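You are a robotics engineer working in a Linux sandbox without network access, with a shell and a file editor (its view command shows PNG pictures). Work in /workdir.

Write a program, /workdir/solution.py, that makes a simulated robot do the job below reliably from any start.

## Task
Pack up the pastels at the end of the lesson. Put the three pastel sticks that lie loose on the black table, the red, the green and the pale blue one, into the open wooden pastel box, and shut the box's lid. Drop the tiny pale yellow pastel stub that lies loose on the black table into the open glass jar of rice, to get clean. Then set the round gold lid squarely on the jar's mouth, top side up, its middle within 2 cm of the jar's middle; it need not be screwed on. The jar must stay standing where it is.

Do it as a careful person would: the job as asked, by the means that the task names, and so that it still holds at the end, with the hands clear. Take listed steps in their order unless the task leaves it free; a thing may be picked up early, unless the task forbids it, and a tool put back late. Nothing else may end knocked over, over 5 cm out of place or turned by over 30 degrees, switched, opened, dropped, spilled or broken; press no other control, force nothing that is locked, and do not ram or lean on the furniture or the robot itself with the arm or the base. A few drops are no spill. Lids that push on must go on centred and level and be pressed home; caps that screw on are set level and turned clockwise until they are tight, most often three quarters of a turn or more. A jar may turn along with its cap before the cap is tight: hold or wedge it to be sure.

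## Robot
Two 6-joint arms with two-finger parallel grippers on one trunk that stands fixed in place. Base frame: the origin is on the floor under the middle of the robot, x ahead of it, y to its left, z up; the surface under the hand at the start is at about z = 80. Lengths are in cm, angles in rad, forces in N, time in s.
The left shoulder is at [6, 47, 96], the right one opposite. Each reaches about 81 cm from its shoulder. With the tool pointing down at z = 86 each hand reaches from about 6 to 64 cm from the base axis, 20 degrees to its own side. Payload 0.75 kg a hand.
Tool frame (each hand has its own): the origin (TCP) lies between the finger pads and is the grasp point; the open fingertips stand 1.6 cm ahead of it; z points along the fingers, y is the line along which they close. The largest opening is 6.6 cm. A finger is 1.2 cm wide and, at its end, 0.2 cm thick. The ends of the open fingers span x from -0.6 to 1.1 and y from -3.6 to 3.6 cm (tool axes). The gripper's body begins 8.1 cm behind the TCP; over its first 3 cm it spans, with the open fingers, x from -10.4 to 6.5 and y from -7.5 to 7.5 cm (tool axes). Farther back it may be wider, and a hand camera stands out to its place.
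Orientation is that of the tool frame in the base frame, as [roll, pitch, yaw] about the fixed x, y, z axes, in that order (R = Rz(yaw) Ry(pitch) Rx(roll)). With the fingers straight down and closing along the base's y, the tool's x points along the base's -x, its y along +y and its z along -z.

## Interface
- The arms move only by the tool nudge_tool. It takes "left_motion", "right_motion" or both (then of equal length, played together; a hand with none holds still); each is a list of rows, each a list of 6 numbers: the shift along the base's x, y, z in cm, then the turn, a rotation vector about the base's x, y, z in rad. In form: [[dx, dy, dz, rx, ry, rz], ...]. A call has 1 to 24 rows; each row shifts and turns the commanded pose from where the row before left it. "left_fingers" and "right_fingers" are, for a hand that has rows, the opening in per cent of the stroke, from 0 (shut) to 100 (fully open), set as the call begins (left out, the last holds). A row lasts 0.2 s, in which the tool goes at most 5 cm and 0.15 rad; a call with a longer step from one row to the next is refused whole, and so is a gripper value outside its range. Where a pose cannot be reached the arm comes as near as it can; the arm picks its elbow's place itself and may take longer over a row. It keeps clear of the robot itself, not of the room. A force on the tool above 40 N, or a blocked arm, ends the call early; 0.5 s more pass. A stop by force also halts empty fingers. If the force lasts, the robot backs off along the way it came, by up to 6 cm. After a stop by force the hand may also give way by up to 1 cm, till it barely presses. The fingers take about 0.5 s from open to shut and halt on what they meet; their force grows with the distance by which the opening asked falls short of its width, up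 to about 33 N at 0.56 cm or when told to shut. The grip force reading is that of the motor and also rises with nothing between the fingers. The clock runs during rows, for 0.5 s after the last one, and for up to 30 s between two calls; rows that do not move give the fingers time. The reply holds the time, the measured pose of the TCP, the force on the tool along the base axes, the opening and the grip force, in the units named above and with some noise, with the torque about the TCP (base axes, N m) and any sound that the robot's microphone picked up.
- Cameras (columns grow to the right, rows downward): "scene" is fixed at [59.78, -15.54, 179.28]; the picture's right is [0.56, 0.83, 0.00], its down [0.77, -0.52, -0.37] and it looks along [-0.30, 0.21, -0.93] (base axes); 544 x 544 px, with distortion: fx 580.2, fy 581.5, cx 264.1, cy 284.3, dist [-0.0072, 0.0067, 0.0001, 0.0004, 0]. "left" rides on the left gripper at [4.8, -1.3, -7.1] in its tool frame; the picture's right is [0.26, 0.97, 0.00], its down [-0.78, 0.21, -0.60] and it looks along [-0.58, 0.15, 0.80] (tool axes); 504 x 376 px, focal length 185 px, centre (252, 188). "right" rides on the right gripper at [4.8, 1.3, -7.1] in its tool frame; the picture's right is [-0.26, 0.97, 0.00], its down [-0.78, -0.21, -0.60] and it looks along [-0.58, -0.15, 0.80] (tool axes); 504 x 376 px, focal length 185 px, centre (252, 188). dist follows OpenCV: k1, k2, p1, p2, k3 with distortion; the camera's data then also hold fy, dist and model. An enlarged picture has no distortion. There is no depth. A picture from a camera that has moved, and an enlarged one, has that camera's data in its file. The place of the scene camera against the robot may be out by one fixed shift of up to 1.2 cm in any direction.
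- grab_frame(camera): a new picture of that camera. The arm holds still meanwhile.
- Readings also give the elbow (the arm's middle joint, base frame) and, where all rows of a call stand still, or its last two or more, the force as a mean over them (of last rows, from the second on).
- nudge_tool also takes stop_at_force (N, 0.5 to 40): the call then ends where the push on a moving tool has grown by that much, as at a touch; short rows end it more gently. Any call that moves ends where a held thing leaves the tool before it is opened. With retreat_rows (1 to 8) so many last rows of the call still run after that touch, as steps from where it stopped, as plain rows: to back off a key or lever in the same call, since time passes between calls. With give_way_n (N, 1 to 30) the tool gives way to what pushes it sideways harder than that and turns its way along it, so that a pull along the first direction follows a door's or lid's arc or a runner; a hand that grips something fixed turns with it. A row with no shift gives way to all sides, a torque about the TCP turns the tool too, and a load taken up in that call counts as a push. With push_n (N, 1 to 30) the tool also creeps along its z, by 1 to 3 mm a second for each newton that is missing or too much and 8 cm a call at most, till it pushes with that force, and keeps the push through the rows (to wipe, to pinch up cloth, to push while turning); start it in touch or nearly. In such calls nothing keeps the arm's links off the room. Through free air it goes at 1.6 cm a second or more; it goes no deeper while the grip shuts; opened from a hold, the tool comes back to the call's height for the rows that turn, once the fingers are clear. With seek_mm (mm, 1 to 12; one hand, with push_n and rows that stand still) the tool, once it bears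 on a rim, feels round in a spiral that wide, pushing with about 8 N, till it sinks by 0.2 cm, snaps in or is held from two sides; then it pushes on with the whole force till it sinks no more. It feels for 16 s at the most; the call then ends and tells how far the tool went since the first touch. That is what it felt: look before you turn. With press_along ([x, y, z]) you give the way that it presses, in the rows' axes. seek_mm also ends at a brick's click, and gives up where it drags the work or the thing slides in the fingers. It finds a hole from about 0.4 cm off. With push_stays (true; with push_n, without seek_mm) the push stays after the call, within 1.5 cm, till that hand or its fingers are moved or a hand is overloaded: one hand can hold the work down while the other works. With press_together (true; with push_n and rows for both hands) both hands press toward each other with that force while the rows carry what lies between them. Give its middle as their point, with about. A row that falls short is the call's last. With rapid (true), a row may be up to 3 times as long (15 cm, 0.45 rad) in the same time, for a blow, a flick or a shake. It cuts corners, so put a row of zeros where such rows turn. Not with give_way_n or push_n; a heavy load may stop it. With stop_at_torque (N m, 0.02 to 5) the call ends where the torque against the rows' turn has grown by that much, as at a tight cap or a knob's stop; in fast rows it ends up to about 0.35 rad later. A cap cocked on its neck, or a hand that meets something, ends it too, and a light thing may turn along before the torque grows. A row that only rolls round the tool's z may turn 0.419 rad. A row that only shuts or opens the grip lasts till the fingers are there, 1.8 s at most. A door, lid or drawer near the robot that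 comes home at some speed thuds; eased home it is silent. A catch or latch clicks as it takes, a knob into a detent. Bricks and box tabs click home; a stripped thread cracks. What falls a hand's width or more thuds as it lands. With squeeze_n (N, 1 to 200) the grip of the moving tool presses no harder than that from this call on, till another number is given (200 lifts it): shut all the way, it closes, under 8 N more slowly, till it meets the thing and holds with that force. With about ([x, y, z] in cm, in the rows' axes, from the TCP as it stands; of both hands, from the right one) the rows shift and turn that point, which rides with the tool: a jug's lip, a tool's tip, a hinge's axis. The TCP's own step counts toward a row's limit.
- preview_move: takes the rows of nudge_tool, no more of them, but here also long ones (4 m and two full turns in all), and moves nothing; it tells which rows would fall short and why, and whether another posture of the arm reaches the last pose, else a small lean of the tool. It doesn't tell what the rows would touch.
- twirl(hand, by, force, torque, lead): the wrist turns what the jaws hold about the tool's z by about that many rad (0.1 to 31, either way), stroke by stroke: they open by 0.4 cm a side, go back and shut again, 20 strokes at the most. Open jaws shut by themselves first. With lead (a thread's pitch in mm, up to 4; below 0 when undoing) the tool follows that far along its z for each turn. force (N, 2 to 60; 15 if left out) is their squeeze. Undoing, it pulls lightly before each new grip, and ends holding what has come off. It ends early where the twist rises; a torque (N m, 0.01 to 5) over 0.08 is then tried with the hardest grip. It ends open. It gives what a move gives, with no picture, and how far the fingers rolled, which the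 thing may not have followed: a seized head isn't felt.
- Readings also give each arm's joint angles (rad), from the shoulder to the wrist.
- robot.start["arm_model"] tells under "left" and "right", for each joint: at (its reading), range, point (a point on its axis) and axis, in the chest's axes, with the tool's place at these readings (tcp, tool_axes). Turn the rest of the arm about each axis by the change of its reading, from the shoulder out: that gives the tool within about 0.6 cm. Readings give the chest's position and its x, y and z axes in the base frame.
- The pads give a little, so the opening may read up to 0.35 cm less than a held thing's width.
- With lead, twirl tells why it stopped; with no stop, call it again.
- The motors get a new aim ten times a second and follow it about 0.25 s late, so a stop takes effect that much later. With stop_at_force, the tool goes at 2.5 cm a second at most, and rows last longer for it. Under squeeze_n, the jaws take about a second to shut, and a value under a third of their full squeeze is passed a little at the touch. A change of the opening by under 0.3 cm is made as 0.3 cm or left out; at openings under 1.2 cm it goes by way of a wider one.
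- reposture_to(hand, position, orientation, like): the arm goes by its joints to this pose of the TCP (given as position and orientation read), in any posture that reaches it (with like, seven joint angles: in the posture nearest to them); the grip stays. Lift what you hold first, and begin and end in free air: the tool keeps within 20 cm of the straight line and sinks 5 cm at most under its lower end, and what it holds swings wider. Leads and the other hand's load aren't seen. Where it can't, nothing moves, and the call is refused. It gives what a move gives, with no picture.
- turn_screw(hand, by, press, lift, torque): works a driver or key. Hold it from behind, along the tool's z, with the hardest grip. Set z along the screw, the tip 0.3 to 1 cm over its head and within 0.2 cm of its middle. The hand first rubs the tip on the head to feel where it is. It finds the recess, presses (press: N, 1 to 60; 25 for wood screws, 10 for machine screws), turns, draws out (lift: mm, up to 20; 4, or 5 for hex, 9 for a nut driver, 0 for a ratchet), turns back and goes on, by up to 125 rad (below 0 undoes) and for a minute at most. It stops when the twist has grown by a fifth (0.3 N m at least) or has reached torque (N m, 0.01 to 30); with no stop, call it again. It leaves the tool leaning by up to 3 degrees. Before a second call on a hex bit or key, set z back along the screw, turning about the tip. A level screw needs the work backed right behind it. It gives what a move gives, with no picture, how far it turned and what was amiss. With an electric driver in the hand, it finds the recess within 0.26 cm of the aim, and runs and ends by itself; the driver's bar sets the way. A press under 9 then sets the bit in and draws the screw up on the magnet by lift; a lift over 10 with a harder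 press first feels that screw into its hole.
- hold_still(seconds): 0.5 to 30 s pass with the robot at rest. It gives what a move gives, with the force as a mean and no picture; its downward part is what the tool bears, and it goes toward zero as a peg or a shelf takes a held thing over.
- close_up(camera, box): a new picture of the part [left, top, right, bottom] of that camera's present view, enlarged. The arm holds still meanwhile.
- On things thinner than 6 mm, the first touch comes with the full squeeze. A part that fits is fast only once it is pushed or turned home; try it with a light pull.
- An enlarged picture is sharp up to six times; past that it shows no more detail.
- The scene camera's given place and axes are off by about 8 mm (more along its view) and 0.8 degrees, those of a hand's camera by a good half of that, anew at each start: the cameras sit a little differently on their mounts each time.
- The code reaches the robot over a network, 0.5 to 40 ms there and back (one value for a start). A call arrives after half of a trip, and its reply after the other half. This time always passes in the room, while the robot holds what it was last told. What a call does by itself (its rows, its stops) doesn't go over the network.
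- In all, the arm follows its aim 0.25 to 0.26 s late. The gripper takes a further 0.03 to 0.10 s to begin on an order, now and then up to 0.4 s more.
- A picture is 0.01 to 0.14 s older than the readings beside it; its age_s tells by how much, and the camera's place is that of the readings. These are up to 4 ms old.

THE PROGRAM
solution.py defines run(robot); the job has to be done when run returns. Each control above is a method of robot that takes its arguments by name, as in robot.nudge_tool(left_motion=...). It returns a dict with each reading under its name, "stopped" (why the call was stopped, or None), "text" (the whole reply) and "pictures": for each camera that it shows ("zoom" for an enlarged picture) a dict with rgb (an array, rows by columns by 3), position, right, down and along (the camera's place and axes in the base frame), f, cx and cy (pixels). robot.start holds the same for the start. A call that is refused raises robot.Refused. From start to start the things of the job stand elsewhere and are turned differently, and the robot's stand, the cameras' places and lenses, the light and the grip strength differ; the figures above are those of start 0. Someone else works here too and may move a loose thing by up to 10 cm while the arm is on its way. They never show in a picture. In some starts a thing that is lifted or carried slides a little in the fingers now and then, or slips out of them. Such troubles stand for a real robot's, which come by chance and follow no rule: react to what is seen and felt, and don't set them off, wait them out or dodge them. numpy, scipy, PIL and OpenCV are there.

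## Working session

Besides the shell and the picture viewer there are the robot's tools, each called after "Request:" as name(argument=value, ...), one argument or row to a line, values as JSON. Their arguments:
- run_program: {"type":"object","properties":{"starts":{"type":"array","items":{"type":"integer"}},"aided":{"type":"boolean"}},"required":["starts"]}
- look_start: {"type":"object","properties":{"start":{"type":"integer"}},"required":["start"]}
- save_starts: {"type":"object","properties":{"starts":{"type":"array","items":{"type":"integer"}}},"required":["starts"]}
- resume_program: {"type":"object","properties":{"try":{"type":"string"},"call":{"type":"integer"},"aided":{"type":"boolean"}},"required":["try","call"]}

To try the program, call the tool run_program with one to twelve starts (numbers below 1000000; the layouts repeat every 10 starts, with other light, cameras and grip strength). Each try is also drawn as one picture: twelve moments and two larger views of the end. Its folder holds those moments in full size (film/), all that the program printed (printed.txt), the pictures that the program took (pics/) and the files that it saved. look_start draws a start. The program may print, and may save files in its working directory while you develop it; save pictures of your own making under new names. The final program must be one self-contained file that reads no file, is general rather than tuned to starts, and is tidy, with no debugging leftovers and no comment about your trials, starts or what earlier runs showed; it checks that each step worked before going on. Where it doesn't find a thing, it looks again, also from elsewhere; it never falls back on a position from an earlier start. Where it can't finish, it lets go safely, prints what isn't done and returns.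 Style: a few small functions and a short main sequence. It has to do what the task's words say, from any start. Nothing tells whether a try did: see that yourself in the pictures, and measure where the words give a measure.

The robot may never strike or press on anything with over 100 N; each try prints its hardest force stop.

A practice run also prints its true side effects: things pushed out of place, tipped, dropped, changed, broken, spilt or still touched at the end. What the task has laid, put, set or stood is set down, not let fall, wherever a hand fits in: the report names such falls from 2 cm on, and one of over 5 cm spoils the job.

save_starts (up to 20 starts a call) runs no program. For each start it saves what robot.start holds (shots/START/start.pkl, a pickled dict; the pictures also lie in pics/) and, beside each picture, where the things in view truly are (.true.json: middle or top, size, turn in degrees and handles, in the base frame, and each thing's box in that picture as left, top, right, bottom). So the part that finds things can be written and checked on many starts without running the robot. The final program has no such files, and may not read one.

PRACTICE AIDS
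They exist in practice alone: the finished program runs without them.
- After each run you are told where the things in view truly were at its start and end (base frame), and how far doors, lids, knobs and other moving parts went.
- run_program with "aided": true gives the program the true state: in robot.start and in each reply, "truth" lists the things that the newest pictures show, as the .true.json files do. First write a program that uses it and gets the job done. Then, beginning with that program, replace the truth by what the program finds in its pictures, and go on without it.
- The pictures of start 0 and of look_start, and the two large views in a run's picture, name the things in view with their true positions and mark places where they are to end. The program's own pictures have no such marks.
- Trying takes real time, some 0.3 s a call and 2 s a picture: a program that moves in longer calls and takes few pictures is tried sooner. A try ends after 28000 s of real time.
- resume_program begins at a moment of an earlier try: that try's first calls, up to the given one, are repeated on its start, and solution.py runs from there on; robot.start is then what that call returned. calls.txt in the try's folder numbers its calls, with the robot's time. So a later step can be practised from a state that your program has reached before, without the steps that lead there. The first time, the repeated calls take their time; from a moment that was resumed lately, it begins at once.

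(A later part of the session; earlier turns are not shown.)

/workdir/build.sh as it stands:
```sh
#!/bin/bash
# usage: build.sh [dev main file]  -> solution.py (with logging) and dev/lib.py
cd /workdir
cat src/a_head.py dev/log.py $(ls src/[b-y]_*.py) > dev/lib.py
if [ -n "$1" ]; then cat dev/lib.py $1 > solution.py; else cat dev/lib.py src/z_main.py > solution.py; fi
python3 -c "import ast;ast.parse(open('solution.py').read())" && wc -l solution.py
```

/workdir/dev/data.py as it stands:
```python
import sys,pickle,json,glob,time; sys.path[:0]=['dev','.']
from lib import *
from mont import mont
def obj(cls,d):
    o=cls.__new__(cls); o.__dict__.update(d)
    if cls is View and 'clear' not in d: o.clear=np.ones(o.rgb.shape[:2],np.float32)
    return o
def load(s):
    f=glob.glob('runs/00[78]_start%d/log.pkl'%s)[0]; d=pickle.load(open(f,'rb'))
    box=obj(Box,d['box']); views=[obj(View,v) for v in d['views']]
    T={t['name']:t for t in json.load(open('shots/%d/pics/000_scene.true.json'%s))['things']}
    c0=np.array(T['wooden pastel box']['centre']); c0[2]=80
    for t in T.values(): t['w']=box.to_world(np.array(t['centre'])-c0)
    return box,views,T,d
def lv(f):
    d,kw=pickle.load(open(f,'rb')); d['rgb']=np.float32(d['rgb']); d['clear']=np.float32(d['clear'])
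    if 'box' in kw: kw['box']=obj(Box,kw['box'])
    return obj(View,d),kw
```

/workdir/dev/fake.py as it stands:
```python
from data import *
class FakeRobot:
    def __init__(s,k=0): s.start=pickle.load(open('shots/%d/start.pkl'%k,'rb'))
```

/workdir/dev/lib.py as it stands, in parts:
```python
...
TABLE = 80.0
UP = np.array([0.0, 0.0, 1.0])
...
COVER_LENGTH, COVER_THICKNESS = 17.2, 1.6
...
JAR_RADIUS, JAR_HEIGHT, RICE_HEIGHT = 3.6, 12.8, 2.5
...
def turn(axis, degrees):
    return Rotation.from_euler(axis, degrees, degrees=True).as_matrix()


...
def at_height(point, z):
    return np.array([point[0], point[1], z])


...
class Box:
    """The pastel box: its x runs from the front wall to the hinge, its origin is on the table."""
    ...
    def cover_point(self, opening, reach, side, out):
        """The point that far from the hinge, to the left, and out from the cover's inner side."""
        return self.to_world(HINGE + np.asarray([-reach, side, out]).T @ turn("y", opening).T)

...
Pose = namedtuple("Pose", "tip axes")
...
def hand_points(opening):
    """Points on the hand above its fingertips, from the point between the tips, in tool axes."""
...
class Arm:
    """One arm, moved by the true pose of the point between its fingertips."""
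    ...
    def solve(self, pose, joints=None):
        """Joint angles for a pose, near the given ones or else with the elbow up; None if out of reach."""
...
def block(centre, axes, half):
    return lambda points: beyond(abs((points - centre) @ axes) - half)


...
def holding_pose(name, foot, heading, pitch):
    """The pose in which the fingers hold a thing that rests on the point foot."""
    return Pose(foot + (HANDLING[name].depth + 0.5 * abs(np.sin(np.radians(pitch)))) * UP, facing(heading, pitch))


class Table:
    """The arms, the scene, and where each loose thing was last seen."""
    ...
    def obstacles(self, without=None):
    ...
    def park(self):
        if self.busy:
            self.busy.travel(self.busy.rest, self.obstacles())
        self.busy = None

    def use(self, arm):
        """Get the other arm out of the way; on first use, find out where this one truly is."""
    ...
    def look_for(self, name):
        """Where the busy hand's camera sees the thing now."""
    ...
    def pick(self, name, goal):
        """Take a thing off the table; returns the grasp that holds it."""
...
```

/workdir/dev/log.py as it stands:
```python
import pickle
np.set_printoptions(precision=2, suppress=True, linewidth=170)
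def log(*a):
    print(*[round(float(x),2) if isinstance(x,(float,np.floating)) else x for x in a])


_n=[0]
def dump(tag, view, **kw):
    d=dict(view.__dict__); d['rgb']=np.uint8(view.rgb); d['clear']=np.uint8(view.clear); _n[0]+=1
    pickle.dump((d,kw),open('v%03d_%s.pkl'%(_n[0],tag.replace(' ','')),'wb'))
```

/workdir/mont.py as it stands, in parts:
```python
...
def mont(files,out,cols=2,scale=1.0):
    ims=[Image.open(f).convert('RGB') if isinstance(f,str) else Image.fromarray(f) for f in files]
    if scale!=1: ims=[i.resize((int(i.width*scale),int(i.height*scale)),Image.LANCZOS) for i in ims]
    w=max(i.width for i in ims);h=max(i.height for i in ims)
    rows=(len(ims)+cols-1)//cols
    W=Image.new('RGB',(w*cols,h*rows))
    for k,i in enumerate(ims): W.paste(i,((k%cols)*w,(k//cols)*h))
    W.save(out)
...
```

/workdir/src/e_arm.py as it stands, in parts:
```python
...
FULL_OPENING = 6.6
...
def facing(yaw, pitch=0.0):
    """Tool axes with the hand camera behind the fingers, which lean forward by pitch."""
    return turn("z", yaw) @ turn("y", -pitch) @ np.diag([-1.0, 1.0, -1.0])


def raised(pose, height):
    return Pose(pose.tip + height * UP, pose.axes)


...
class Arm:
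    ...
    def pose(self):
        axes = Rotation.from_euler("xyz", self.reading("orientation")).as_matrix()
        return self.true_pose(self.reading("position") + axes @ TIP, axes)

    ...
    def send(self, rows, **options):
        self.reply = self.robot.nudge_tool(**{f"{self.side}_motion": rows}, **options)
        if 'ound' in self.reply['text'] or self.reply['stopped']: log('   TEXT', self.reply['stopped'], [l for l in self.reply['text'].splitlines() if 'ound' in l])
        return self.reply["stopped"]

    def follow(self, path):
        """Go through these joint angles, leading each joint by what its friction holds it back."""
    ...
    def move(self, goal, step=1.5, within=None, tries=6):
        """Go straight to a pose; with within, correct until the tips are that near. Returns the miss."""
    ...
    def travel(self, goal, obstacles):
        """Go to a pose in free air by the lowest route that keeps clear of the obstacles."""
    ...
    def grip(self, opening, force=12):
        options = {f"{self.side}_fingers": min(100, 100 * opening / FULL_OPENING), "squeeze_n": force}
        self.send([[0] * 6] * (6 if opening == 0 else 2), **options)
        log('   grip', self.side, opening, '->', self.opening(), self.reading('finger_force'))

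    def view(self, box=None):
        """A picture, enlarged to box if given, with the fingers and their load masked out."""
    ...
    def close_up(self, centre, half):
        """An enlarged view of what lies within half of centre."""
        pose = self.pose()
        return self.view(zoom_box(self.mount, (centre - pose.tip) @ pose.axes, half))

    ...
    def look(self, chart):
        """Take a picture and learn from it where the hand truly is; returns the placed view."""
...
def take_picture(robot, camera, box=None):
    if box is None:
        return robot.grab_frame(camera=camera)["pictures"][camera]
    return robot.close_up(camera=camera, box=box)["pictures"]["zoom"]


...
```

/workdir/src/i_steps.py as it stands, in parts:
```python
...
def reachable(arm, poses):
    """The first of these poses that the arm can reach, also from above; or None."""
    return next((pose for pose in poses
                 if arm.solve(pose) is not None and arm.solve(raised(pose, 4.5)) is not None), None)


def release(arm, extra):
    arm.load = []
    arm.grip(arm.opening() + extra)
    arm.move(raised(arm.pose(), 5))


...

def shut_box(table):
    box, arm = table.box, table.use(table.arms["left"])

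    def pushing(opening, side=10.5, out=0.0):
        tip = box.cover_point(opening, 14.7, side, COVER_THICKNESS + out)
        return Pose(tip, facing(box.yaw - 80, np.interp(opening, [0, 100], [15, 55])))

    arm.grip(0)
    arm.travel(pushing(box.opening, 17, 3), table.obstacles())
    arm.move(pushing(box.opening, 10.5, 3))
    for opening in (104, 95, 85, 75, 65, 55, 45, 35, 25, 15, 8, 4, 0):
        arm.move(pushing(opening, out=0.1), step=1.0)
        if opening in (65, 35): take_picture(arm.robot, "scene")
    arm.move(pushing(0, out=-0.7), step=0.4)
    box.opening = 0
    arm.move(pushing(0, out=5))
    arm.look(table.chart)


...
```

View /workdir/start0/pics/000_scene.png

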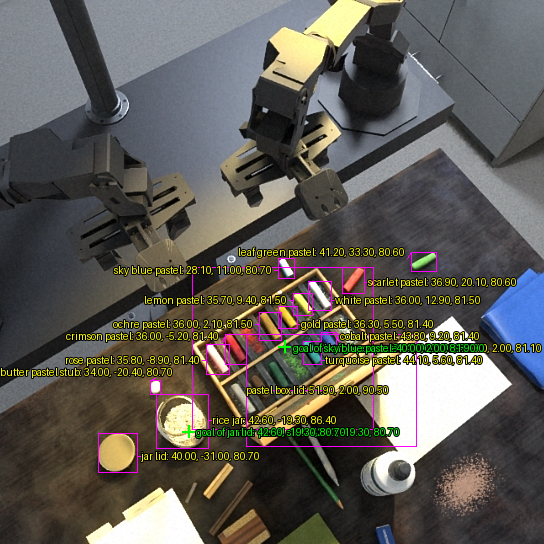

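```bash
cd /workdir && ls runs/011_start0 runs/011_start0/film runs/011_start0/pics | head -120; cat mont.py; grep -n "" runs/011_start0/calls.txt | tail -75 | cut -c1-120
```

```text
runs/011_start0:
calls.txt
film
film.png
pics
printed.txt
solution.py
v001_box.pkl
v002_redstick.pkl
v003_whole.pkl
v004_redstick.pkl
v005_whole.pkl
v006_held.pkl
v007_slot.pkl
v008_greenstick.pkl
v009_whole.pkl
v010_greenstick.pkl
v011_whole.pkl
v012_held.pkl
v013_slot.pkl
v014_bluestick.pkl
v015_whole.pkl
v016_bluestick.pkl
v017_whole.pkl
v018_held.pkl
v019_slot.pkl
v020_stub.pkl
v021_whole.pkl
v022_stub.pkl
v023_whole.pkl
v024_jar.pkl
v025_whole.pkl

runs/011_start0/film:
00_0s.png
01_22s.png
02_35s.png
03_52s.png
04_64s.png
05_83s.png
06_95s.png
07_114s.png
08_126s.png
09_140s.png
10_160s.png
11_179s.png

runs/011_start0/pics:
000_left.json
000_left.png
000_right.json
000_right.png
000_scene.json
000_scene.png
001_zoom.json
001_zoom.png
003_zoom.json
003_zoom.png
004_zoom.json
004_zoom.png
006_zoom.json
006_zoom.png
007_scene.json
007_scene.png
008_zoom.json
008_zoom.png
009_zoom.json
009_zoom.png
010_zoom.json
010_zoom.png
011_zoom.json
011_zoom.png
012_zoom.json
012_zoom.png
013_zoom.json
013_zoom.png
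014_zoom.json
014_zoom.png
015_zoom.json
015_zoom.png
016_zoom.json
016_zoom.png
020_zoom.json
020_zoom.png
021_left.json
021_left.png
027_left.json
027_left.png
028_zoom.json
028_zoom.png
033_left.json
033_left.png
034_zoom.json
034_zoom.png
040_zoom.json
040_zoom.png
045_left.json
045_left.png
049_left.json
049_left.png
059_left.json
059_left.png
060_zoom.json
060_zoom.png
068_left.json
068_left.png
069_zoom.json
069_zoom.png
071_left.json
071_left.png
072_zoom.json
072_zoom.png
082_zoom.json
082_zoom.png
088_left.json
088_left.png
091_left.json
091_left.png
098_left.json
098_left.png
import sys
from PIL import Image
def mont(files,out,cols=2,scale=1.0):
    ims=[Image.open(f).convert('RGB') if isinstance(f,str) else Image.fromarray(f) for f in files]
    if scale!=1: ims=[i.resize((int(i.width*scale),int(i.height*scale)),Image.LANCZOS) for i in ims]
    w=max(i.width for i in ims);h=max(i.height for i in ims)
    rows=(len(ims)+cols-1)//cols
    W=Image.new('RGB',(w*cols,h*rows))
    for k,i in enumerate(ims): W.paste(i,((k%cols)*w,(k//cols)*h))
    W.save(out)
if __name__=='__main__':
    mont(sys.argv[4:],sys.argv[1],int(sys.argv[2]),float(sys.argv[3]))
94:94 93.7 s nudge_tool
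95:95 94.4 s nudge_tool
96:96 95.1 s nudge_tool
97:97 95.1 s grab_frame
98:98 95.4 s close_up
99:99 96.2 s nudge_tool
100:100 96.9 s nudge_tool
101:101 98.0 s nudge_tool
102:102 100.9 s nudge_tool
103:103 102.0 s nudge_tool
104:104 102.0 s close_up
105:105 104.4 s nudge_tool
106:106 105.1 s nudge_tool
107:107 105.1 s grab_frame
108:108 106.4 s nudge_tool
109:109 106.4 s grab_frame
110:110 107.4 s nudge_tool
111:111 108.5 s nudge_tool
112:112 109.6 s nudge_tool
113:113 111.0 s nudge_tool
114:114 111.0 s grab_frame
115:115 111.3 s close_up
116:116 113.8 s nudge_tool
117:117 117.1 s nudge_tool
118:118 120.0 s nudge_tool
119:119 121.7 s nudge_tool
120:120 122.4 s nudge_tool
121:121 123.9 s nudge_tool
122:122 125.2 s nudge_tool
123:123 126.4 s nudge_tool
124:124 127.5 s nudge_tool
125:125 128.6 s nudge_tool
126:126 129.7 s nudge_tool
127:127 129.7 s grab_frame
128:128 130.9 s nudge_tool
129:129 132.0 s nudge_tool
130:130 133.1 s nudge_tool
131:131 133.1 s grab_frame
132:132 134.4 s nudge_tool
133:133 135.5 s nudge_tool
134:134 136.5 s nudge_tool
135:135 137.2 s nudge_tool
136:136 137.9 s nudge_tool
137:137 138.8 s nudge_tool
138:138 140.1 s nudge_tool
139:139 140.1 s grab_frame
140:140 143.6 s nudge_tool
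141:141 144.7 s nudge_tool
142:142 145.4 s nudge_tool
143:143 148.3 s nudge_tool
144:144 149.1 s nudge_tool
145:145 149.1 s close_up
146:146 151.0 s grab_frame
147:147 154.4 s nudge_tool
148:148 159.5 s nudge_tool
149:149 161.8 s nudge_tool
150:150 162.6 s nudge_tool
151:151 162.6 s grab_frame
152:152 162.9 s close_up
153:153 164.1 s nudge_tool
154:154 164.8 s nudge_tool
155:155 165.5 s nudge_tool
156:156 165.5 s grab_frame
157:157 165.8 s close_up
158:158 166.6 s nudge_tool
159:159 167.9 s nudge_tool
160:160 168.6 s nudge_tool
161:161 169.3 s nudge_tool
162:162 172.3 s nudge_tool
163:163 173.4 s nudge_tool
164:164 176.4 s nudge_tool
165:165 178.3 s nudge_tool
166:166 179.0 s nudge_tool
167:167 179.0 s grab_frame
168:168 179.3 s close_up
```

View /workdir/runs/011_start0/film.png

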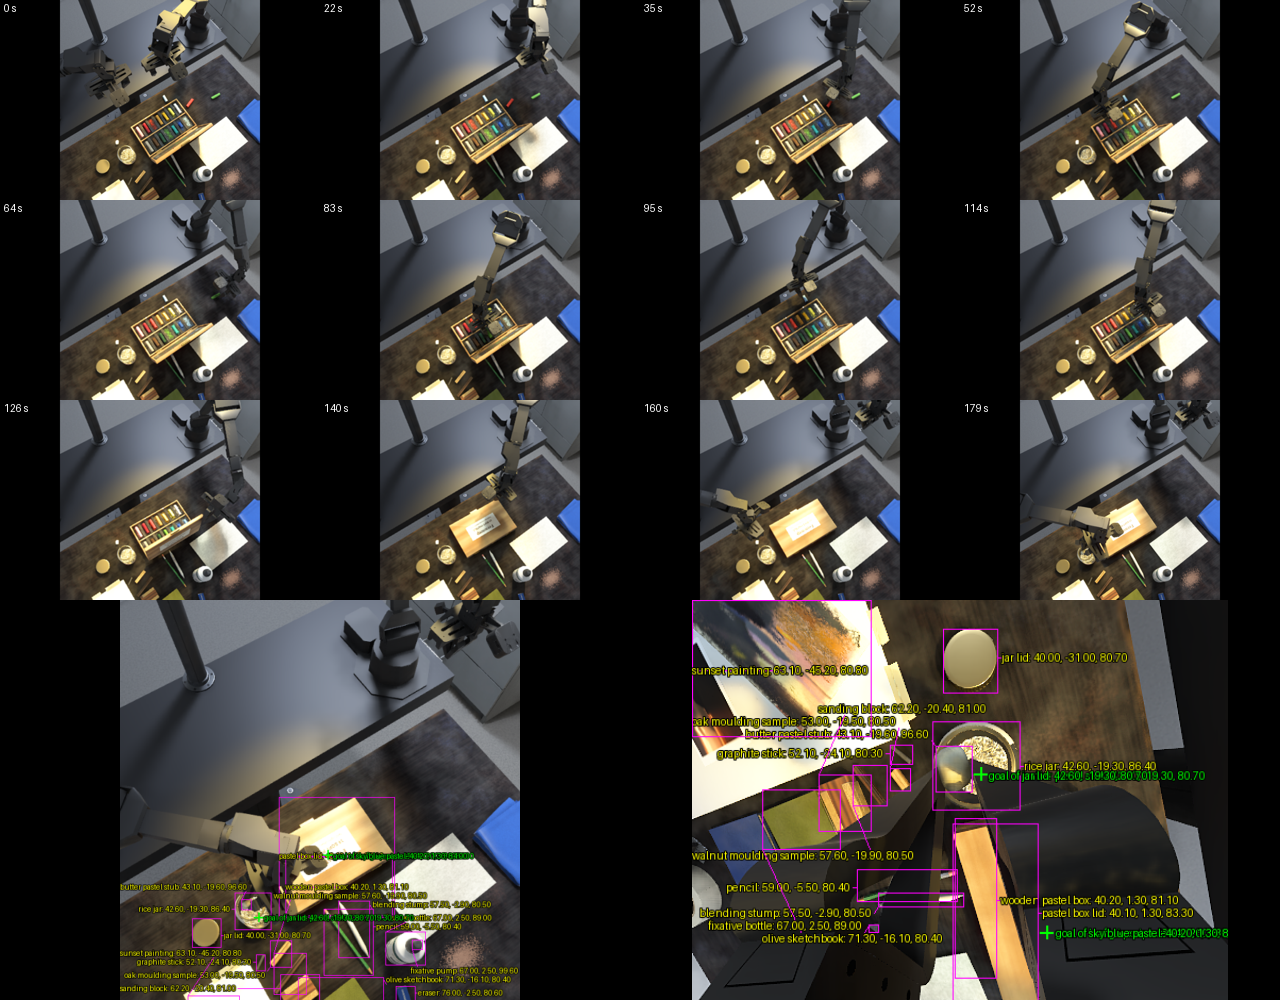

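```bash
cd /workdir && grep "wooden" all.txt | awk '{print $6,$7}' | sort | uniq -c; ./build.sh; cat > dev/t7.py <<'EOF'
from fake import *
r=FakeRobot(0); arm=Arm(r,'left')
def straddle(box,op,side,gap,lean0=10,lean1=10):
    tilt=np.interp(op,[10,70],[35,0]); lean=np.interp(op,[0,100],[lean1,lean0])
    axes=box.axes@turn('y',op)@turn('z',lean)@turn('x',tilt)@np.array([[-1,0,0],[0,0,-1],[0,-1,0]])
    return Pose(box.cover_point(op,14.5,side,0)-gap/2*axes[:,1],axes)
for lean0,lean1 in ((10,10),(20,10),(0,0),(15,15)):
  for bx,by in ((40,-3),(45,-3),(40,12),(45,12)):
    box=Box(bx,by,0); j=None
    print('box',bx,by,lean0,lean1)
    for op,side,gap in ((94,18,6.6),(94,11.3,6.6),(80,11.3,3),(60,11.3,3),(40,11.3,6.6),(20,11.3,6.6),(10,11.3,6.6),(3,11.3,6.6),(3,16,6.6)):
        p=straddle(box,op,side,gap,lean0,lean1); j2=arm.solve(p,j)
        W=p.tip+hand_points(gap)@p.axes.T
        cov=block(box.cover_point(op+5,8.9,0,.8),box.axes@turn('y',op+5),[8.9,13.5,.8])
        if lean0==10 or j2 is None: print('  ',op,side,j2,'z',p.axes[:,2],'x',p.axes[:,0],'low',round(W[:,2].min(),1),'cov',round(cov(W).min(),1))
        j=j2 if j2 is not None else j
print(arm.limits)
EOF
python3 dev/t7.py
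```

```text
      2 [40.0, -3.0,
      6 [40.0, 12.0,
      4 [40.0, 2.0,
      2 [40.0, 7.0,
      2 [45.0, 12.0,
      2 [45.0, 2.0,
      2 [45.0, 7.0,
1007 solution.py
box 40 -3 10 10
   94 18 [0.22 0.66 1.48 1.54 1.3  1.1 ] z [-0.01 -0.98 -0.17] x [ 0.07 -0.17  0.98] low 86.7 cov 9.0
   94 11.3 [0.35 0.72 1.37 1.58 1.19 1.15] z [-0.01 -0.98 -0.17] x [ 0.07 -0.17  0.98] low 86.7 cov 2.3
   80 11.3 [0.4  0.55 1.67 1.7  1.13 0.75] z [ 0.03 -0.98 -0.17] x [-0.17 -0.17  0.97] low 86.9 cov 2.3
   60 11.3 [0.45 0.48 1.84 1.73 1.11 0.31] z [-0.   -0.98 -0.2 ] x [-0.49 -0.17  0.85] low 86.5 cov 2.1
   40 11.3 [0.5  0.43 1.86 1.58 1.03 0.08] z [-0.07 -0.94 -0.34] x [-0.75 -0.17  0.63] low 88.3 cov 1.7
   20 11.3 [ 0.61  0.38  1.97  1.52  0.81 -0.19] z [-0.02 -0.86 -0.51] x [-0.93 -0.17  0.34] low 86.8 cov 1.1
   10 11.3 [ 0.68  0.37  2.02  1.55  0.65 -0.35] z [ 0.04 -0.81 -0.59] x [-0.97 -0.17  0.17] low 85.3 cov 1.1
   3 11.3 [ 0.72  0.38  2.09  1.79  0.58 -0.67] z [ 0.11 -0.81 -0.58] x [-0.98 -0.17  0.05] low 83.8 cov 1.1
   3 16 [ 0.61  0.32  2.21  1.76  0.66 -0.74] z [ 0.11 -0.81 -0.58] x [-0.98 -0.17  0.05] low 83.8 cov 4.9
box 45 -3 10 10
   94 18 [0.2  0.82 1.17 1.49 1.33 1.24] z [-0.01 -0.98 -0.17] x [ 0.07 -0.17  0.98] low 86.7 cov 9.0
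   94 11.3 [0.32 0.89 1.04 1.51 1.22 1.32] z [-0.01 -0.98 -0.17] x [ 0.07 -0.17  0.98] low 86.7 cov 2.3
   80 11.3 [0.36 0.68 1.43 1.62 1.15 0.88] z [ 0.03 -0.98 -0.17] x [-0.17 -0.17  0.97] low 86.9 cov 2.3
   60 11.3 [0.4  0.59 1.63 1.65 1.13 0.43] z [-0.   -0.98 -0.2 ] x [-0.49 -0.17  0.85] low 86.5 cov 2.1
   40 11.3 [0.45 0.54 1.66 1.49 1.07 0.19] z [-0.07 -0.94 -0.34] x [-0.75 -0.17  0.63] low 88.3 cov 1.7
   20 11.3 [ 0.54  0.48  1.79  1.41  0.86 -0.09] z [-0.02 -0.86 -0.51] x [-0.93 -0.17  0.34] low 86.8 cov 1.1
   10 11.3 [ 0.6   0.46  1.85  1.41  0.71 -0.23] z [ 0.04 -0.81 -0.59] x [-0.97 -0.17  0.17] low 85.3 cov 1.1
   3 11.3 [ 0.63  0.47  1.93  1.61  0.63 -0.52] z [ 0.11 -0.81 -0.58] x [-0.98 -0.17  0.05] low 83.8 cov 1.1
   3 16 [ 0.53  0.41  2.04  1.59  0.7  -0.6 ] z [ 0.11 -0.81 -0.58] x [-0.98 -0.17  0.05] low 83.8 cov 4.9
box 40 12 10 10
   94 18 [-0.09  0.63  1.53  1.37  1.56  1.04] z [-0.01 -0.98 -0.17] x [ 0.07 -0.17  0.98] low 86.7 cov 9.0
   94 11.3 [0.05 0.63 1.54 1.45 1.44 1.05] z [-0.01 -0.98 -0.17] x [ 0.07 -0.17  0.98] low 86.7 cov 2.3
   80 11.3 [0.06 0.47 1.84 1.5  1.39 0.68] z [ 0.03 -0.98 -0.17] x [-0.17 -0.17  0.97] low 86.9 cov 2.3
   60 11.3 [0.07 0.38 2.01 1.48 1.38 0.24] z [-0.   -0.98 -0.2 ] x [-0.49 -0.17  0.85] low 86.5 cov 2.1
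   40 11.3 [ 0.12  0.32  2.06  1.37  1.29 -0.04] z [-0.07 -0.94 -0.34] x [-0.75 -0.17  0.63] low 88.3 cov 1.7
   20 11.3 [ 0.21  0.24  2.22  1.33  1.06 -0.37] z [-0.02 -0.86 -0.51] x [-0.93 -0.17  0.34] low 86.8 cov 1.1
   10 11.3 [ 0.28  0.21  2.3   1.39  0.89 -0.55] z [ 0.04 -0.81 -0.59] x [-0.97 -0.17  0.17] low 85.3 cov 1.1
   3 11.3 [ 0.3   0.23  2.38  1.57  0.83 -0.83] z [ 0.11 -0.81 -0.58] x [-0.98 -0.17  0.05] low 83.8 cov 1.1
   3 16 [ 0.13  0.2   2.42  1.44  0.92 -0.86] z [ 0.11 -0.81 -0.58] x [-0.98 -0.17  0.05] low 83.8 cov 4.9
box 45 12 10 10
   94 18 [-0.08  0.79  1.24  1.37  1.58  1.18] z [-0.01 -0.98 -0.17] x [ 0.07 -0.17  0.98] low 86.7 cov 9.0
   94 11.3 [0.05 0.78 1.24 1.43 1.46 1.19] z [-0.01 -0.98 -0.17] x [ 0.07 -0.17  0.98] low 86.7 cov 2.3
   80 11.3 [0.05 0.59 1.6  1.48 1.4  0.79] z [ 0.03 -0.98 -0.17] x [-0.17 -0.17  0.97] low 86.9 cov 2.3
   60 11.3 [0.06 0.5  1.8  1.46 1.39 0.34] z [-0.   -0.98 -0.2 ] x [-0.49 -0.17  0.85] low 86.5 cov 2.1
   40 11.3 [0.11 0.44 1.85 1.33 1.32 0.05] z [-0.07 -0.94 -0.34] x [-0.75 -0.17  0.63] low 88.3 cov 1.7
   20 11.3 [ 0.18  0.35  2.02  1.27  1.1  -0.28] z [-0.02 -0.86 -0.51] x [-0.93 -0.17  0.34] low 86.8 cov 1.1
   10 11.3 [ 0.24  0.32  2.11  1.3   0.93 -0.46] z [ 0.04 -0.81 -0.59] x [-0.97 -0.17  0.17] low 85.3 cov 1.1
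   3 11.3 [ 0.25  0.32  2.2   1.46  0.86 -0.72] z [ 0.11 -0.81 -0.58] x [-0.98 -0.17  0.05] low 83.8 cov 1.1
   3 16 [ 0.11  0.31  2.23  1.36  0.94 -0.75] z [ 0.11 -0.81 -0.58] x [-0.98 -0.17  0.05] low 83.8 cov 4.9
box 40 -3 20 10
box 45 -3 20 10
box 40 12 20 10
box 45 12 20 10
box 40 -3 0 0
box 45 -3 0 0
box 40 12 0 0
box 45 12 0 0
box 40 -3 15 15
box 45 -3 15 15
box 40 12 15 15
box 45 12 15 15
[[-2.97  2.97]
 [-1.74  1.14]
 [ 0.11  3.03]
 [-2.97  2.97]
 [-1.75  2.12]
 [-2.97  2.97]]
```

```bash
cd /workdir && python3 - <<'EOF'
s=open('src/i_steps.py').read()
i=s.index('def shut_box'); 
s=s[:i]+'''def straddling(box, opening, side, gap):
    """The pose in which the fingers reach round the cover's left edge, which rests on the lower one."""
    tilt = np.interp(opening, [10, 70], [35, 0])
    axes = box.axes @ turn("y", opening) @ turn("z", 10) @ turn("x", tilt) @ [[-1, 0, 0], [0, 0, -1], [0, -1, 0]]
    return Pose(box.cover_point(opening, 14.5, side, 0) - gap / 2 * axes[:, 1], axes)


def shut_box(table):
    box, arm = table.box, table.use(table.arms["left"])
    arm.grip(FULL_OPENING)
    arm.travel(straddling(box, box.opening - 10, 18, FULL_OPENING), table.obstacles())
    dump('cover', arm.view(), box=box.__dict__)
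    try:
        arm.look(table.chart)
    except Trouble as e: log(e)
    arm.move(straddling(box, box.opening - 10, 17, FULL_OPENING), within=0.3)
    arm.move(straddling(box, box.opening - 10, 11.3, FULL_OPENING), step=1.0)
    take_picture(arm.robot, "scene")
    arm.grip(3.0)
    for opening in (85, 70, 55):
        arm.move(straddling(box, opening, 11.3, 3.0), step=1.0)
    take_picture(arm.robot, "scene")
    arm.grip(FULL_OPENING)
    for opening in (45, 30, 15):
        arm.move(straddling(box, opening, 11.3, FULL_OPENING), step=1.0)
    dump('cover', arm.view(), box=box.__dict__)
    box.opening = 15
    try:
        arm.look(table.chart)
    except Trouble as e: log(e)
    arm.move(straddling(box, 8, 11.3, FULL_OPENING), step=0.5, within=0.2)
    arm.move(straddling(box, 3, 11.6, FULL_OPENING), step=0.4)
    take_picture(arm.robot, "left")
    arm.move(straddling(box, 1.5, 15.5, FULL_OPENING), step=0.4)
    take_picture(arm.robot, "left")
    box.opening = 0
    arm.move(raised(straddling(box, 1.5, 17, FULL_OPENING), 5))
    arm.grip(0)
    top = Pose(box.cover_point(0, 15, 5, COVER_THICKNESS), facing(box.yaw - 45))
    arm.travel(raised(top, 4), table.obstacles())
    arm.look(table.chart)
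    arm.move(raised(top, 1), within=0.2)
    arm.move(raised(top, -0.8), step=0.3)
    arm.move(raised(top, 5))


def over_mouth(table, name, arm, pitch, height):
    foot = at_height(table.things["jar"].centre, TABLE + JAR_HEIGHT + height)
    outward = np.degrees(np.arctan2(*(foot - arm.chest - arm.model["point"][0])[1::-1]))
    poses = [holding_pose(name, foot, outward + spin, pitch) for spin in (0, 45, -45, 90, -90, 135, -135)]
    return reachable(arm, poses)


def sight_jar(table, arm, pitch):
    table.use(arm).grip(FULL_OPENING)
    arm.travel(over_mouth(table, "lid", arm, pitch, 4), table.obstacles())
    table.look_for("jar")
    arm.move(over_mouth(table, "lid", arm, pitch, 1.2), within=0.2)
    table.look_for("jar")


def drop_stub(table):
    sight_jar(table, table.arms["right"], 0)
    grasp = table.pick("stub", lambda arm, pitch: over_mouth(table, "stub", arm, pitch, 0))
    arm = grasp.arm
    arm.travel(over_mouth(table, "stub", arm, grasp.pitch, 3), table.obstacles())
    arm.look(table.chart)
    arm.move(over_mouth(table, "stub", arm, grasp.pitch, 0.8), within=0.2)
    arm.move(over_mouth(table, "stub", arm, grasp.pitch, -1.3), step=0.7)
    release(arm, 0.7)


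def cap_jar(table):
    sight_jar(table, table.arms["right"], 0)
    grasp = table.pick("lid", lambda arm, pitch: over_mouth(table, "lid", arm, pitch, 0))
    arm = grasp.arm
    arm.travel(over_mouth(table, "lid", arm, grasp.pitch, 3), table.obstacles())
    arm.look(table.chart)
    arm.move(over_mouth(table, "lid", arm, grasp.pitch, 0.7), within=0.08)
    arm.look(table.chart)
    dump('heldlid', arm.close_up(arm.pose().tip, 5), pose=tuple(arm.pose()), jar=table.things['jar'].centre)
    arm.move(over_mouth(table, "lid", arm, grasp.pitch, 0.3), within=0.08)
    for h in (-0.2, -0.7, -1.3):
        arm.move(over_mouth(table, "lid", arm, grasp.pitch, h), step=0.3)
    dump('heldlid', arm.close_up(arm.pose().tip, 5), pose=tuple(arm.pose()), jar=table.things['jar'].centre)
    release(arm, 1)
    arm.look(table.chart)
    dump('capped', arm.close_up(arm.pose().tip - 5 * UP, 6), jar=table.things['jar'].centre)
'''
open('src/i_steps.py','w').write(s)
s=open('src/e_arm.py').read()
s=s.replace('''        return self.reply["stopped"]

    def follow''','''        note(self, rows, options)
        return self.reply["stopped"]

    def follow''')
open('src/e_arm.py','w').write(s)
open('dev/log.py','a').write('''_notes=[]
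def note(arm, rows, options):
    r=arm.reply
    _notes.append((arm.side, np.array(rows), options, {k:v for k,v in r.items() if k!='pictures'}))
    pickle.dump(_notes,open('notes.pkl','wb'))


''')
EOF
cat > dev/m3.py <<'EOF'
def run(robot):
    table = Table(robot)
    shut_box(table)
    drop_stub(table)
    cap_jar(table)
    table.park()
EOF
./build.sh dev/m3.py
```

```text
1048 solution.py
```

Request:
run_program(
  starts=[0],
  aided=true,
)

```text
start 0: the program ran to its end; ended at 154 s after 138 calls; force stops 0; side effects: none; picture: runs/012_start0/film.png
truly, at the start (base frame, cm): scarlet pastel middle [36.9, 20.1, 80.6], turned 109.0 degrees; wooden pastel box middle [40.0, 2.0, 81.1], turned -90.0 degrees; leaf green pastel middle [41.2, 33.3, 80.6], turned 87.0 degrees; sky blue pastel middle [28.1, 11.0, 80.7], turned 174.0 degrees; pastel box lid middle [51.9, 2.0, 90.5], turned to 104.0 degrees (shut 0.0, open 104.0); butter pastel stub middle [34.0, -20.4, 80.7], turned -31.0 degrees; rice jar middle [42.6, -19.3, 86.4], turned -21.0 degrees; jar lid middle [40.0, -31.0, 80.7], turned -90.0 degrees; lemon pastel middle [35.7, 9.4, 81.5], turned 3.0 degrees; gold pastel middle [36.3, 5.5, 81.4], turned 2.0 degrees; white pastel middle [36.0, 12.9, 81.5], turned -1.0 degrees; ochre pastel middle [36.0, 2.1, 81.5], turned -1.0 degrees; rose pastel middle [35.8, -8.9, 81.4], turned 1.0 degrees; crimson pastel middle [36.0, -5.2, 81.4], turned 0.0 degrees; cobalt pastel middle [43.8, 9.2, 81.4], turned 2.0 degrees; turquoise pastel middle [44.1, 5.6, 81.4], turned -2.0 degrees
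truly, at the end (base frame, cm): scarlet pastel middle [36.9, 20.1, 80.6], turned 109.0 degrees; wooden pastel box middle [40.1, 1.8, 81.1], turned -90.0 degrees; leaf green pastel middle [41.2, 33.3, 80.6], turned 87.0 degrees; sky blue pastel middle [28.1, 11.0, 80.7], turned 174.0 degrees; pastel box lid middle [40.0, 1.8, 83.3], turned to -0.0 degrees (shut 0.0, open 104.0); butter pastel stub middle [43.0, -19.0, 83.1], turned -89.0 degrees; rice jar middle [42.6, -19.2, 86.4], turned -22.0 degrees; jar lid middle [42.6, -19.2, 92.7], turned -85.0 degrees; cream pastel middle [53.8, -47.4, 80.7], turned -52.0 degrees
truly, parts that move: pastel box lid turns from 0 (shut) to 104 (open) degrees: 104 at the start, -0 to 104 on the way, -0 at the end; fixative pump slides from 0 (shut) to 6 (open) mm: -0 at the start, -0 to -0 on the way, -0 at the end
6 -> 6.59 0.1
  travel right t 121.7 [ 38.26 -30.32  86.4 ] height 95.0 gap 2.16 rows 11
   move [ 38.26 -30.32  86.4 ] err [-0.32 -0.22 -0.32] [-0.07  0.51 -0.01] [-7.9, -4.9, 3.5]
  look right [ 37.26 -31.16  86.26] shift [-1.71  1.16  0.05] turn [ 1.45 -1.65 -3.21] area 336
  seen lid [0.08 0.01 0.  ] 0.0 0.13
   move [ 38.33 -30.31  82.6 ] err [-0.11 -0.11 -0.15] [-0.12  0.21 -0.17] [-12.6, -6.4, 3.0]
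   move [ 38.33 -30.31  82.6 ] err [ 0.07  0.07 -0.06] [-0.08 -0.1   0.12] [-4.4, -1.7, -6.7]
  look right [ 38.35 -30.23  82.4 ] shift [-1.75  1.16 -0.09] turn [ 1.3  -1.62 -3.21] area 262
  seen lid [-0.11 -0.02  0.  ] 0.0 0.12
   move [ 38.22 -30.33  81.9 ] err [0.19 0.16 0.26] [-0.01 -0.47  0.17] [3.7, 3.0, 7.5]
   move [ 38.22 -30.33  81.9 ] err [-0.04 -0.03 -0.13] [ 0.12  0.14 -0.23] [3.2, 1.9, 7.0]
   move [ 38.22 -30.33  80.4 ] err [-0.06 -0.01 -0.11] [ 0.1   0.19 -0.23] [4.4, 1.9, 6.5]
   grip right 0 -> 6.03 12.0
   move [ 38.22 -30.33  83.9 ] err [-0.18 -0.02 -0.52] [-0.2   0.48 -0.23] [-2.1, -1.7, -10.2]
  travel right t 133.6 [ 41.37 -18.39  96.2 ] height 95.0 gap 2.68 rows 13
   move [ 41.37 -18.39  96.2 ] err [ 0.21  0.2  -0.19] [-0.    0.05 -0.09] [17.9, 12.3, 4.5]
  look right [ 41.76 -17.92  96.06] shift [-1.57  1.43 -0.03] turn [ 1.3  -0.74 -2.94] area 134
   move [ 41.37 -18.39  93.9 ] err [-0.1  -0.06 -0.38] [-0.44  0.56  0.2 ] [19.4, 13.7, 2.0]
   move [ 41.37 -18.39  93.9 ] err [-0.05 -0.05 -0.12] [-0.11  0.17 -0.09] [15.4, 12.1, 0.2]
   move [ 41.37 -18.39  93.9 ] err [ 0.01  0.01 -0.01] [ 0.14 -0.15 -0.1 ] [4.6, 3.5, -4.8]
  look right [ 41.42 -18.36  93.9 ] shift [-1.52  1.44 -0.03] turn [ 1.25 -0.45 -3.01] area 125
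   move [ 41.37 -18.39  93.5 ] err [0.06 0.06 0.16] [ 0.19 -0.15 -0.05] [18.2, 12.2, 2.6]
   move [ 41.37 -18.39  93.5 ] err [0.01 0.05 0.02] [ 0.19 -0.16  0.01] [19.0, 12.4, 2.6]
   move [ 41.37 -18.39  93.  ] err [-0.05  0.    0.1 ] [ 0.21 -0.28  0.01] [7.5, 5.1, 8.2]
   move [ 41.37 -18.39  92.5 ] err [-0.04 -0.03  0.36] [ 0.02 -0.59  0.12] [4.5, 4.4, 11.2]
   move [ 41.37 -18.39  91.9 ] err [-0.12 -0.04  0.14] [0.16 0.05 0.24] [2.9, 3.7, 14.0]
   grip right 6.94 -> 6.59 0.1
   move [ 41.21 -18.45  96.5 ] err [-0.04 -0.06 -0.78] [-0.56  0.87 -0.1 ] [-1.4, -1.3, -10.3]
  look right [ 41.47 -18.29  95.51] shift [-1.21  1.66 -0.24] turn [ 0.31  0.56 -2.88] area 154
  travel right t 148.4 [ 24. -42. 109.] height 84.5 gap 2.67 rows 18
   move [ 24. -42. 109.] err [-0.25 -0.09  0.  ] [-0.28  0.67 -0.38] [-0.6, 2.5, 8.1]
```

```bash
cd /workdir && sed -n 1,75p runs/012_start0/printed.txt | cut -c1-170
```

```text
   move [ 24.  42. 109.] err [-0.12  0.05  0.78] [-0.78  0.12 -0.21] [9.6, -2.6, 6.7]
   move [ 24. -42. 109.] err [-0.05 -0.08  0.62] [ 0.72 -0.23  0.21] [10.3, 3.4, 7.4]
box [38.59  2.73 80.  ] -0.48 cam [ 59.78 -15.54 180.35] 1.0 0.81
found red stick [-3.15 18.1   0.68] 109.85 0.21
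found green stick [ 1.2  31.2   0.68] 86.73 0.5
found blue stick [-12.     9.05   0.68] 169.82 1.2
found stub [ -6.11 -22.36   0.68] 146.74 0.7
found lid [ -0.05 -33.05   1.5 ] 0.0 0.1
found jar [  2.54 -21.22  11.35] 0.0 0.35
  travel left t 2.4 [31.82 29.79 99.  ] height 84.5 gap 17.26 rows 9
   move [31.82 29.79 99.  ] err [-0.16  0.14 -0.42] [0.49 0.52 0.2 ] [-10.1, 7.0, -5.4]
calibrate left [ 0.09  0.13 -0.07] 0.7
  look left [30.53 30.9  98.45] shift [-1.12  0.98 -0.13] turn [ 0.7   0.73 -2.92] area 531
   grip left 6.6 -> 6.59 0.1
  travel left t 18.0 [51.74 20.62 96.43] height 84.5 gap 2.58 rows 15
   move [51.74 20.62 96.43] err [ 0.12 -0.03 -0.2 ] [0.37 0.49 0.27] [-3.8, -0.6, -5.3]
  look left [51.86 20.   96.33] shift [-1.13  0.39 -0.03] turn [-0.32 -1.58 -2.18] area 197
   move [51.74 19.62 96.43] err [0.09 0.12 0.14] [-0.36 -0.31  0.26] [-15.7, 2.3, 3.6]
   move [51.69 13.92 96.43] err [-0.12  0.08 -0.24] [ 0.28  0.23 -0.57] [-16.7, 5.4, 3.8]
   grip left 3.0 -> 3.0 0.0
   move [47.61 13.95 96.78] err [ 0.06 -0.01 -0.46] [ 0.13  0.66 -0.07] [17.2, -4.1, -7.8]
   move [43.83 13.98 96.34] err [-0.    0.04  0.21] [-0.01 -0.17 -0.17] [11.2, -3.1, -8.9]
   move [40.3  13.79 94.9 ] err [0.07 0.01 0.3 ] [-0.29 -0.1  -0.35] [13.3, -5.1, -7.8]
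   grip left 6.6 -> 6.59 0.0
   move [39.48 13.2  94.61] err [-0.11  0.17  0.01] [ 0.11 -0.24 -0.38] [-0.9, 3.4, -9.0]
   move [36.53 12.76 91.96] err [-0.11  0.04  0.25] [-0.27 -0.33 -0.8 ] [13.5, -6.0, -8.7]
   move [34.38 12.34 88.57] err [-0.1   0.04  0.08] [ 0.3  -0.52 -0.37] [13.6, -5.0, -8.9]
  look left [34.13 12.52 88.82] shift [-1.28  0.53  0.13] turn [-0.88 -1.45 -2.79] area 129
   move [33.71 12.21 86.85] err [-0.08 -0.02  0.16] [ 0.1  -0.31 -0.46] [4.1, -1.3, 2.8]
   move [33.36 12.51 85.64] err [ 0.01 -0.05  0.27] [-0.13 -0.17  0.02] [2.5, 0.1, 5.8]
   move [33.31 16.41 85.27] err [-0.01  0.02 -0.03] [-0.27  0.15  0.11] [9.6, -6.2, -10.0]
   move [33.32 17.91 90.27] err [-0.02 -0.09 -0.03] [ 0.07 -0.44 -0.05] [-1.4, -0.7, -10.6]
   grip left 0 -> 0.02 0.1
  travel left t 54.2 [32.33  7.78 87.8 ] height 84.5 gap 3.65 rows 17
   move [32.33  7.78 87.8 ] err [-0.09  0.01 -0.25] [ 0.5  -0.01 -0.31] [-2.3, 4.7, -6.5]
  look left [32.25  8.48 87.33] shift [-1.28  1.22 -0.08] turn [ 0.6   0.17 -2.83] area 163
   move [32.33  7.78 84.8 ] err [-0.09  0.04  0.15] [ 0.3   0.14 -0.24] [2.2, -2.2, 5.7]
   move [32.33  7.78 83.  ] err [-0.04  0.01  0.63] [ 0.09 -0.22 -0.01] [2.5, -3.4, 21.0]
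   move [32.33  7.78 88.8 ] err [-0.03 -0.1  -1.48] [ 0.38  0.22 -0.12] [-0.6, -0.4, -8.7]
  travel left t 63.8 [ 24.  42. 109.] height 84.5 gap 3.52 rows 20
   move [ 24.  42. 109.] err [-0.12  0.15  0.07] [0.11 0.15 0.36] [8.6, -4.1, 8.2]
  travel right t 4.5 [ 31.36 -24.21  99.  ] height 84.5 gap 8.46 rows 12
   move [ 31.36 -24.21  99.  ] err [-0.06 -0.03 -0.25] [-0.21  0.4  -0.03] [0.2, -0.5, -6.6]
calibrate right [-0.07 -0.23  0.17] 0.63
  look right [ 29.54 -22.68  98.84] shift [-1.76  1.57  0.09] turn [ 1.96 -1.09 -2.83] area 367
   grip right 6.6 -> 6.59 0.1
  travel right t 76.4 [ 40.95 -18.51  97.2 ] height 84.5 gap 4.4 rows 10
   move [ 40.95 -18.51  97.2 ] err [ 0.18 -0.19 -0.32] [-0.24  0.48 -0.07] [-0.8, -1.4, -5.5]
  look right [ 41.75 -18.52  96.53] shift [-1.14  1.75 -0.26] turn [ 0.02  0.67 -2.91] area 214
  seen jar [0.26 0.15 0.  ] 0.0 0.45
   move [ 41.21 -18.36  94.4 ] err [ 0.1  -0.06 -0.18] [-0.33  0.16  0.01] [19.2, 12.5, 2.7]
  look right [ 41.44 -18.36  94.42] shift [-1.01  1.81 -0.05] turn [-0.34  1.42 -3.11] area 187
  seen jar [0.23 0.09 0.  ] 0.0 0.47
plan stub right 146.74 -25 3.2 cost 4.37 33
   grip right 3.2 -> 3.21 0.1
  travel right t 84.5 [ 32.29 -19.58  86.36] height 95.0 gap 1.86 rows 15
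   move [ 32.29 -19.58  86.36] err [ 0.01 -0.04 -0.08] [ 0.08  0.37 -0.02] [3.0, 2.6, 6.7]
  look right [ 30.96 -19.82  86.12] shift [-2.36  1.62 -0.22] turn [ 3.06 -0.21 -2.08] area 207
  seen stub [0.02 0.02 0.  ] 143.62 0.7
   move [ 32.31 -19.56  82.56] err [-0.16  0.03 -0.2 ] [-0.31 -0.32  0.26] [-8.0, -12.1, 1.8]
   move [ 32.31 -19.56  82.56] err [ 0.11  0.02 -0.1 ] [-0.09  0.18 -0.05] [-4.1, -4.5, -7.5]
  look right [ 32.45 -19.62  82.35] shift [-2.34  1.53 -0.33] turn [ 3.03 -0.49 -2.01] area 150
  seen stub [ 0.   -0.05  0.  ] 144.82 0.57
   move [ 32.32 -19.61  81.86] err [0.15 0.02 0.22] [ 0.2  -0.31 -0.1 ] [2.4, 3.9, 5.6]
   move [ 32.32 -19.61  81.86] err [ 0.09 -0.06 -0.11] [-0.23 -0.04  0.17] [0.0, -1.4, 4.5]
   move [ 32.32 -19.61  80.36] err [ 0.02 -0.03 -0.03] [-0.19  0.22  0.08] [2.3, 3.9, 7.0]
   grip right 0 -> 1.45 9.4
   move [ 32.32 -19.61  83.86] err [-0.11 -0.06 -0.37] [-0.26  0.39  0.24] [-1.5, -2.4, -10.0]
  travel right t 100.3 [ 41.43 -18.28  96.16] height 93.5 gap 2.14 rows 20
   move [ 41.43 -18.28  96.16] err [ 0.03  0.21 -0.75] [-0.97  0.79 -0.49] [16.2, 17.1, 5.9]
  look right [ 42.02 -18.46  95.3 ] shift [-1.78  1.13 -0.45] turn [ 2.09 -1.75 -1.79] area 304
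   move [ 41.43 -18.28  93.96] err [ 0.02 -0.2  -0.77] [-0.58  0.46 -0.07] [23.3, 23.4, 2.4]
   move [ 41.43 -18.28  93.96] err [ 0.01 -0.16 -0.45] [-0.14  0.22 -0.08] [2.6, 1.1, -7.6]
   move [ 41.43 -18.28  93.96] err [ 0.   -0.08  0.12] [-0.02  0.22 -0.3 ] [-4.7, -4.6, -9.2]
   move [ 41.43 -18.28  91.86] err [-0.04 -0.1   0.36] [ 0.09 -0.32  0.17] [8.3, 9.3, 6.4]
```

View /workdir/runs/012_start0/film.png

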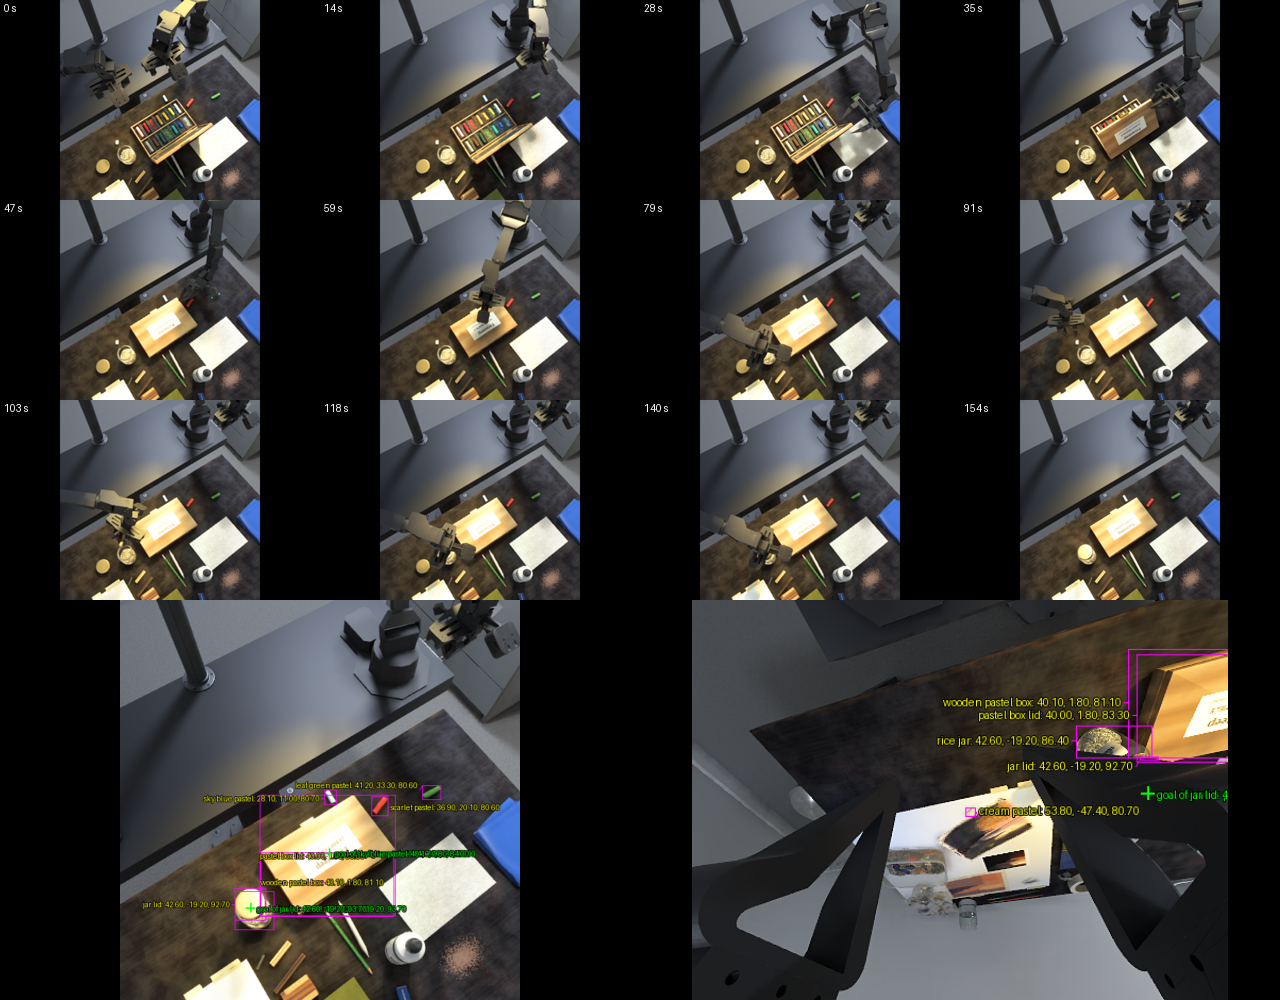

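```bash
cd /workdir && ls runs/012_start0 runs/012_start0/pics | grep -v json | tr '\n' ' '; python3 - <<'EOF'
import sys; sys.path[:0]=['dev']
from data import *
fs=sorted(glob.glob('runs/012_start0/v*cover.pkl'))+sorted(glob.glob('runs/012_start0/v*heldlid.pkl'))+sorted(glob.glob('runs/012_start0/v*capped.pkl'))+sorted(glob.glob('runs/012_start0/v*jar.pkl'))[-2:]
ims=[np.uint8(lv(f)[0].rgb) for f in fs]
ims+=sorted(glob.glob('runs/012_start0/pics/*_left.png'))[6:8]
mont(ims,'pics/m.png',3,0.9); print(fs)
EOF
```

```text
runs/012_start0: calls.txt film film.png notes.pkl pics printed.txt solution.py v001_box.pkl v002_cover.pkl v003_cover.pkl v004_jar.pkl v005_whole.pkl v006_jar.pkl v007_whole.pkl v008_stub.pkl v009_whole.pkl v010_stub.pkl v011_whole.pkl v012_jar.pkl v013_whole.pkl v014_jar.pkl v015_whole.pkl v016_lid.pkl v017_whole.pkl v018_lid.pkl v019_whole.pkl v020_heldlid.pkl v021_heldlid.pkl v022_capped.pkl  runs/012_start0/pics: 000_left.png 000_right.png 000_scene.png 001_zoom.png 003_zoom.png 004_zoom.png 006_zoom.png 007_scene.png 008_zoom.png 009_zoom.png 010_zoom.png 011_zoom.png 012_zoom.png 013_zoom.png 014_zoom.png 015_zoom.png 016_zoom.png 020_zoom.png 021_left.png 027_left.png 028_left.png 032_scene.png 038_scene.png 044_left.png 045_left.png 048_left.png 051_left.png 059_left.png 070_zoom.png 071_right.png 076_right.png 077_zoom.png 079_right.png 080_zoom.png 087_right.png 088_zoom.png 091_right.png 092_zoom.png 103_right.png 115_right.png 116_zoom.png 118_right.png 119_zoom.png 124_right.png 125_zoom.png 128_right.png 129_zoom.png 139_right.png 144_right.png 145_zoom.png 151_zoom.png 155_right.png 156_zoom.png ['runs/012_start0/v002_cover.pkl', 'runs/012_start0/v003_cover.pkl', 'runs/012_start0/v020_heldlid.pkl', 'runs/012_start0/v021_heldlid.pkl', 'runs/012_start0/v022_capped.pkl',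 'runs/012_start0/v012_jar.pkl', 'runs/012_start0/v014_jar.pkl']
```

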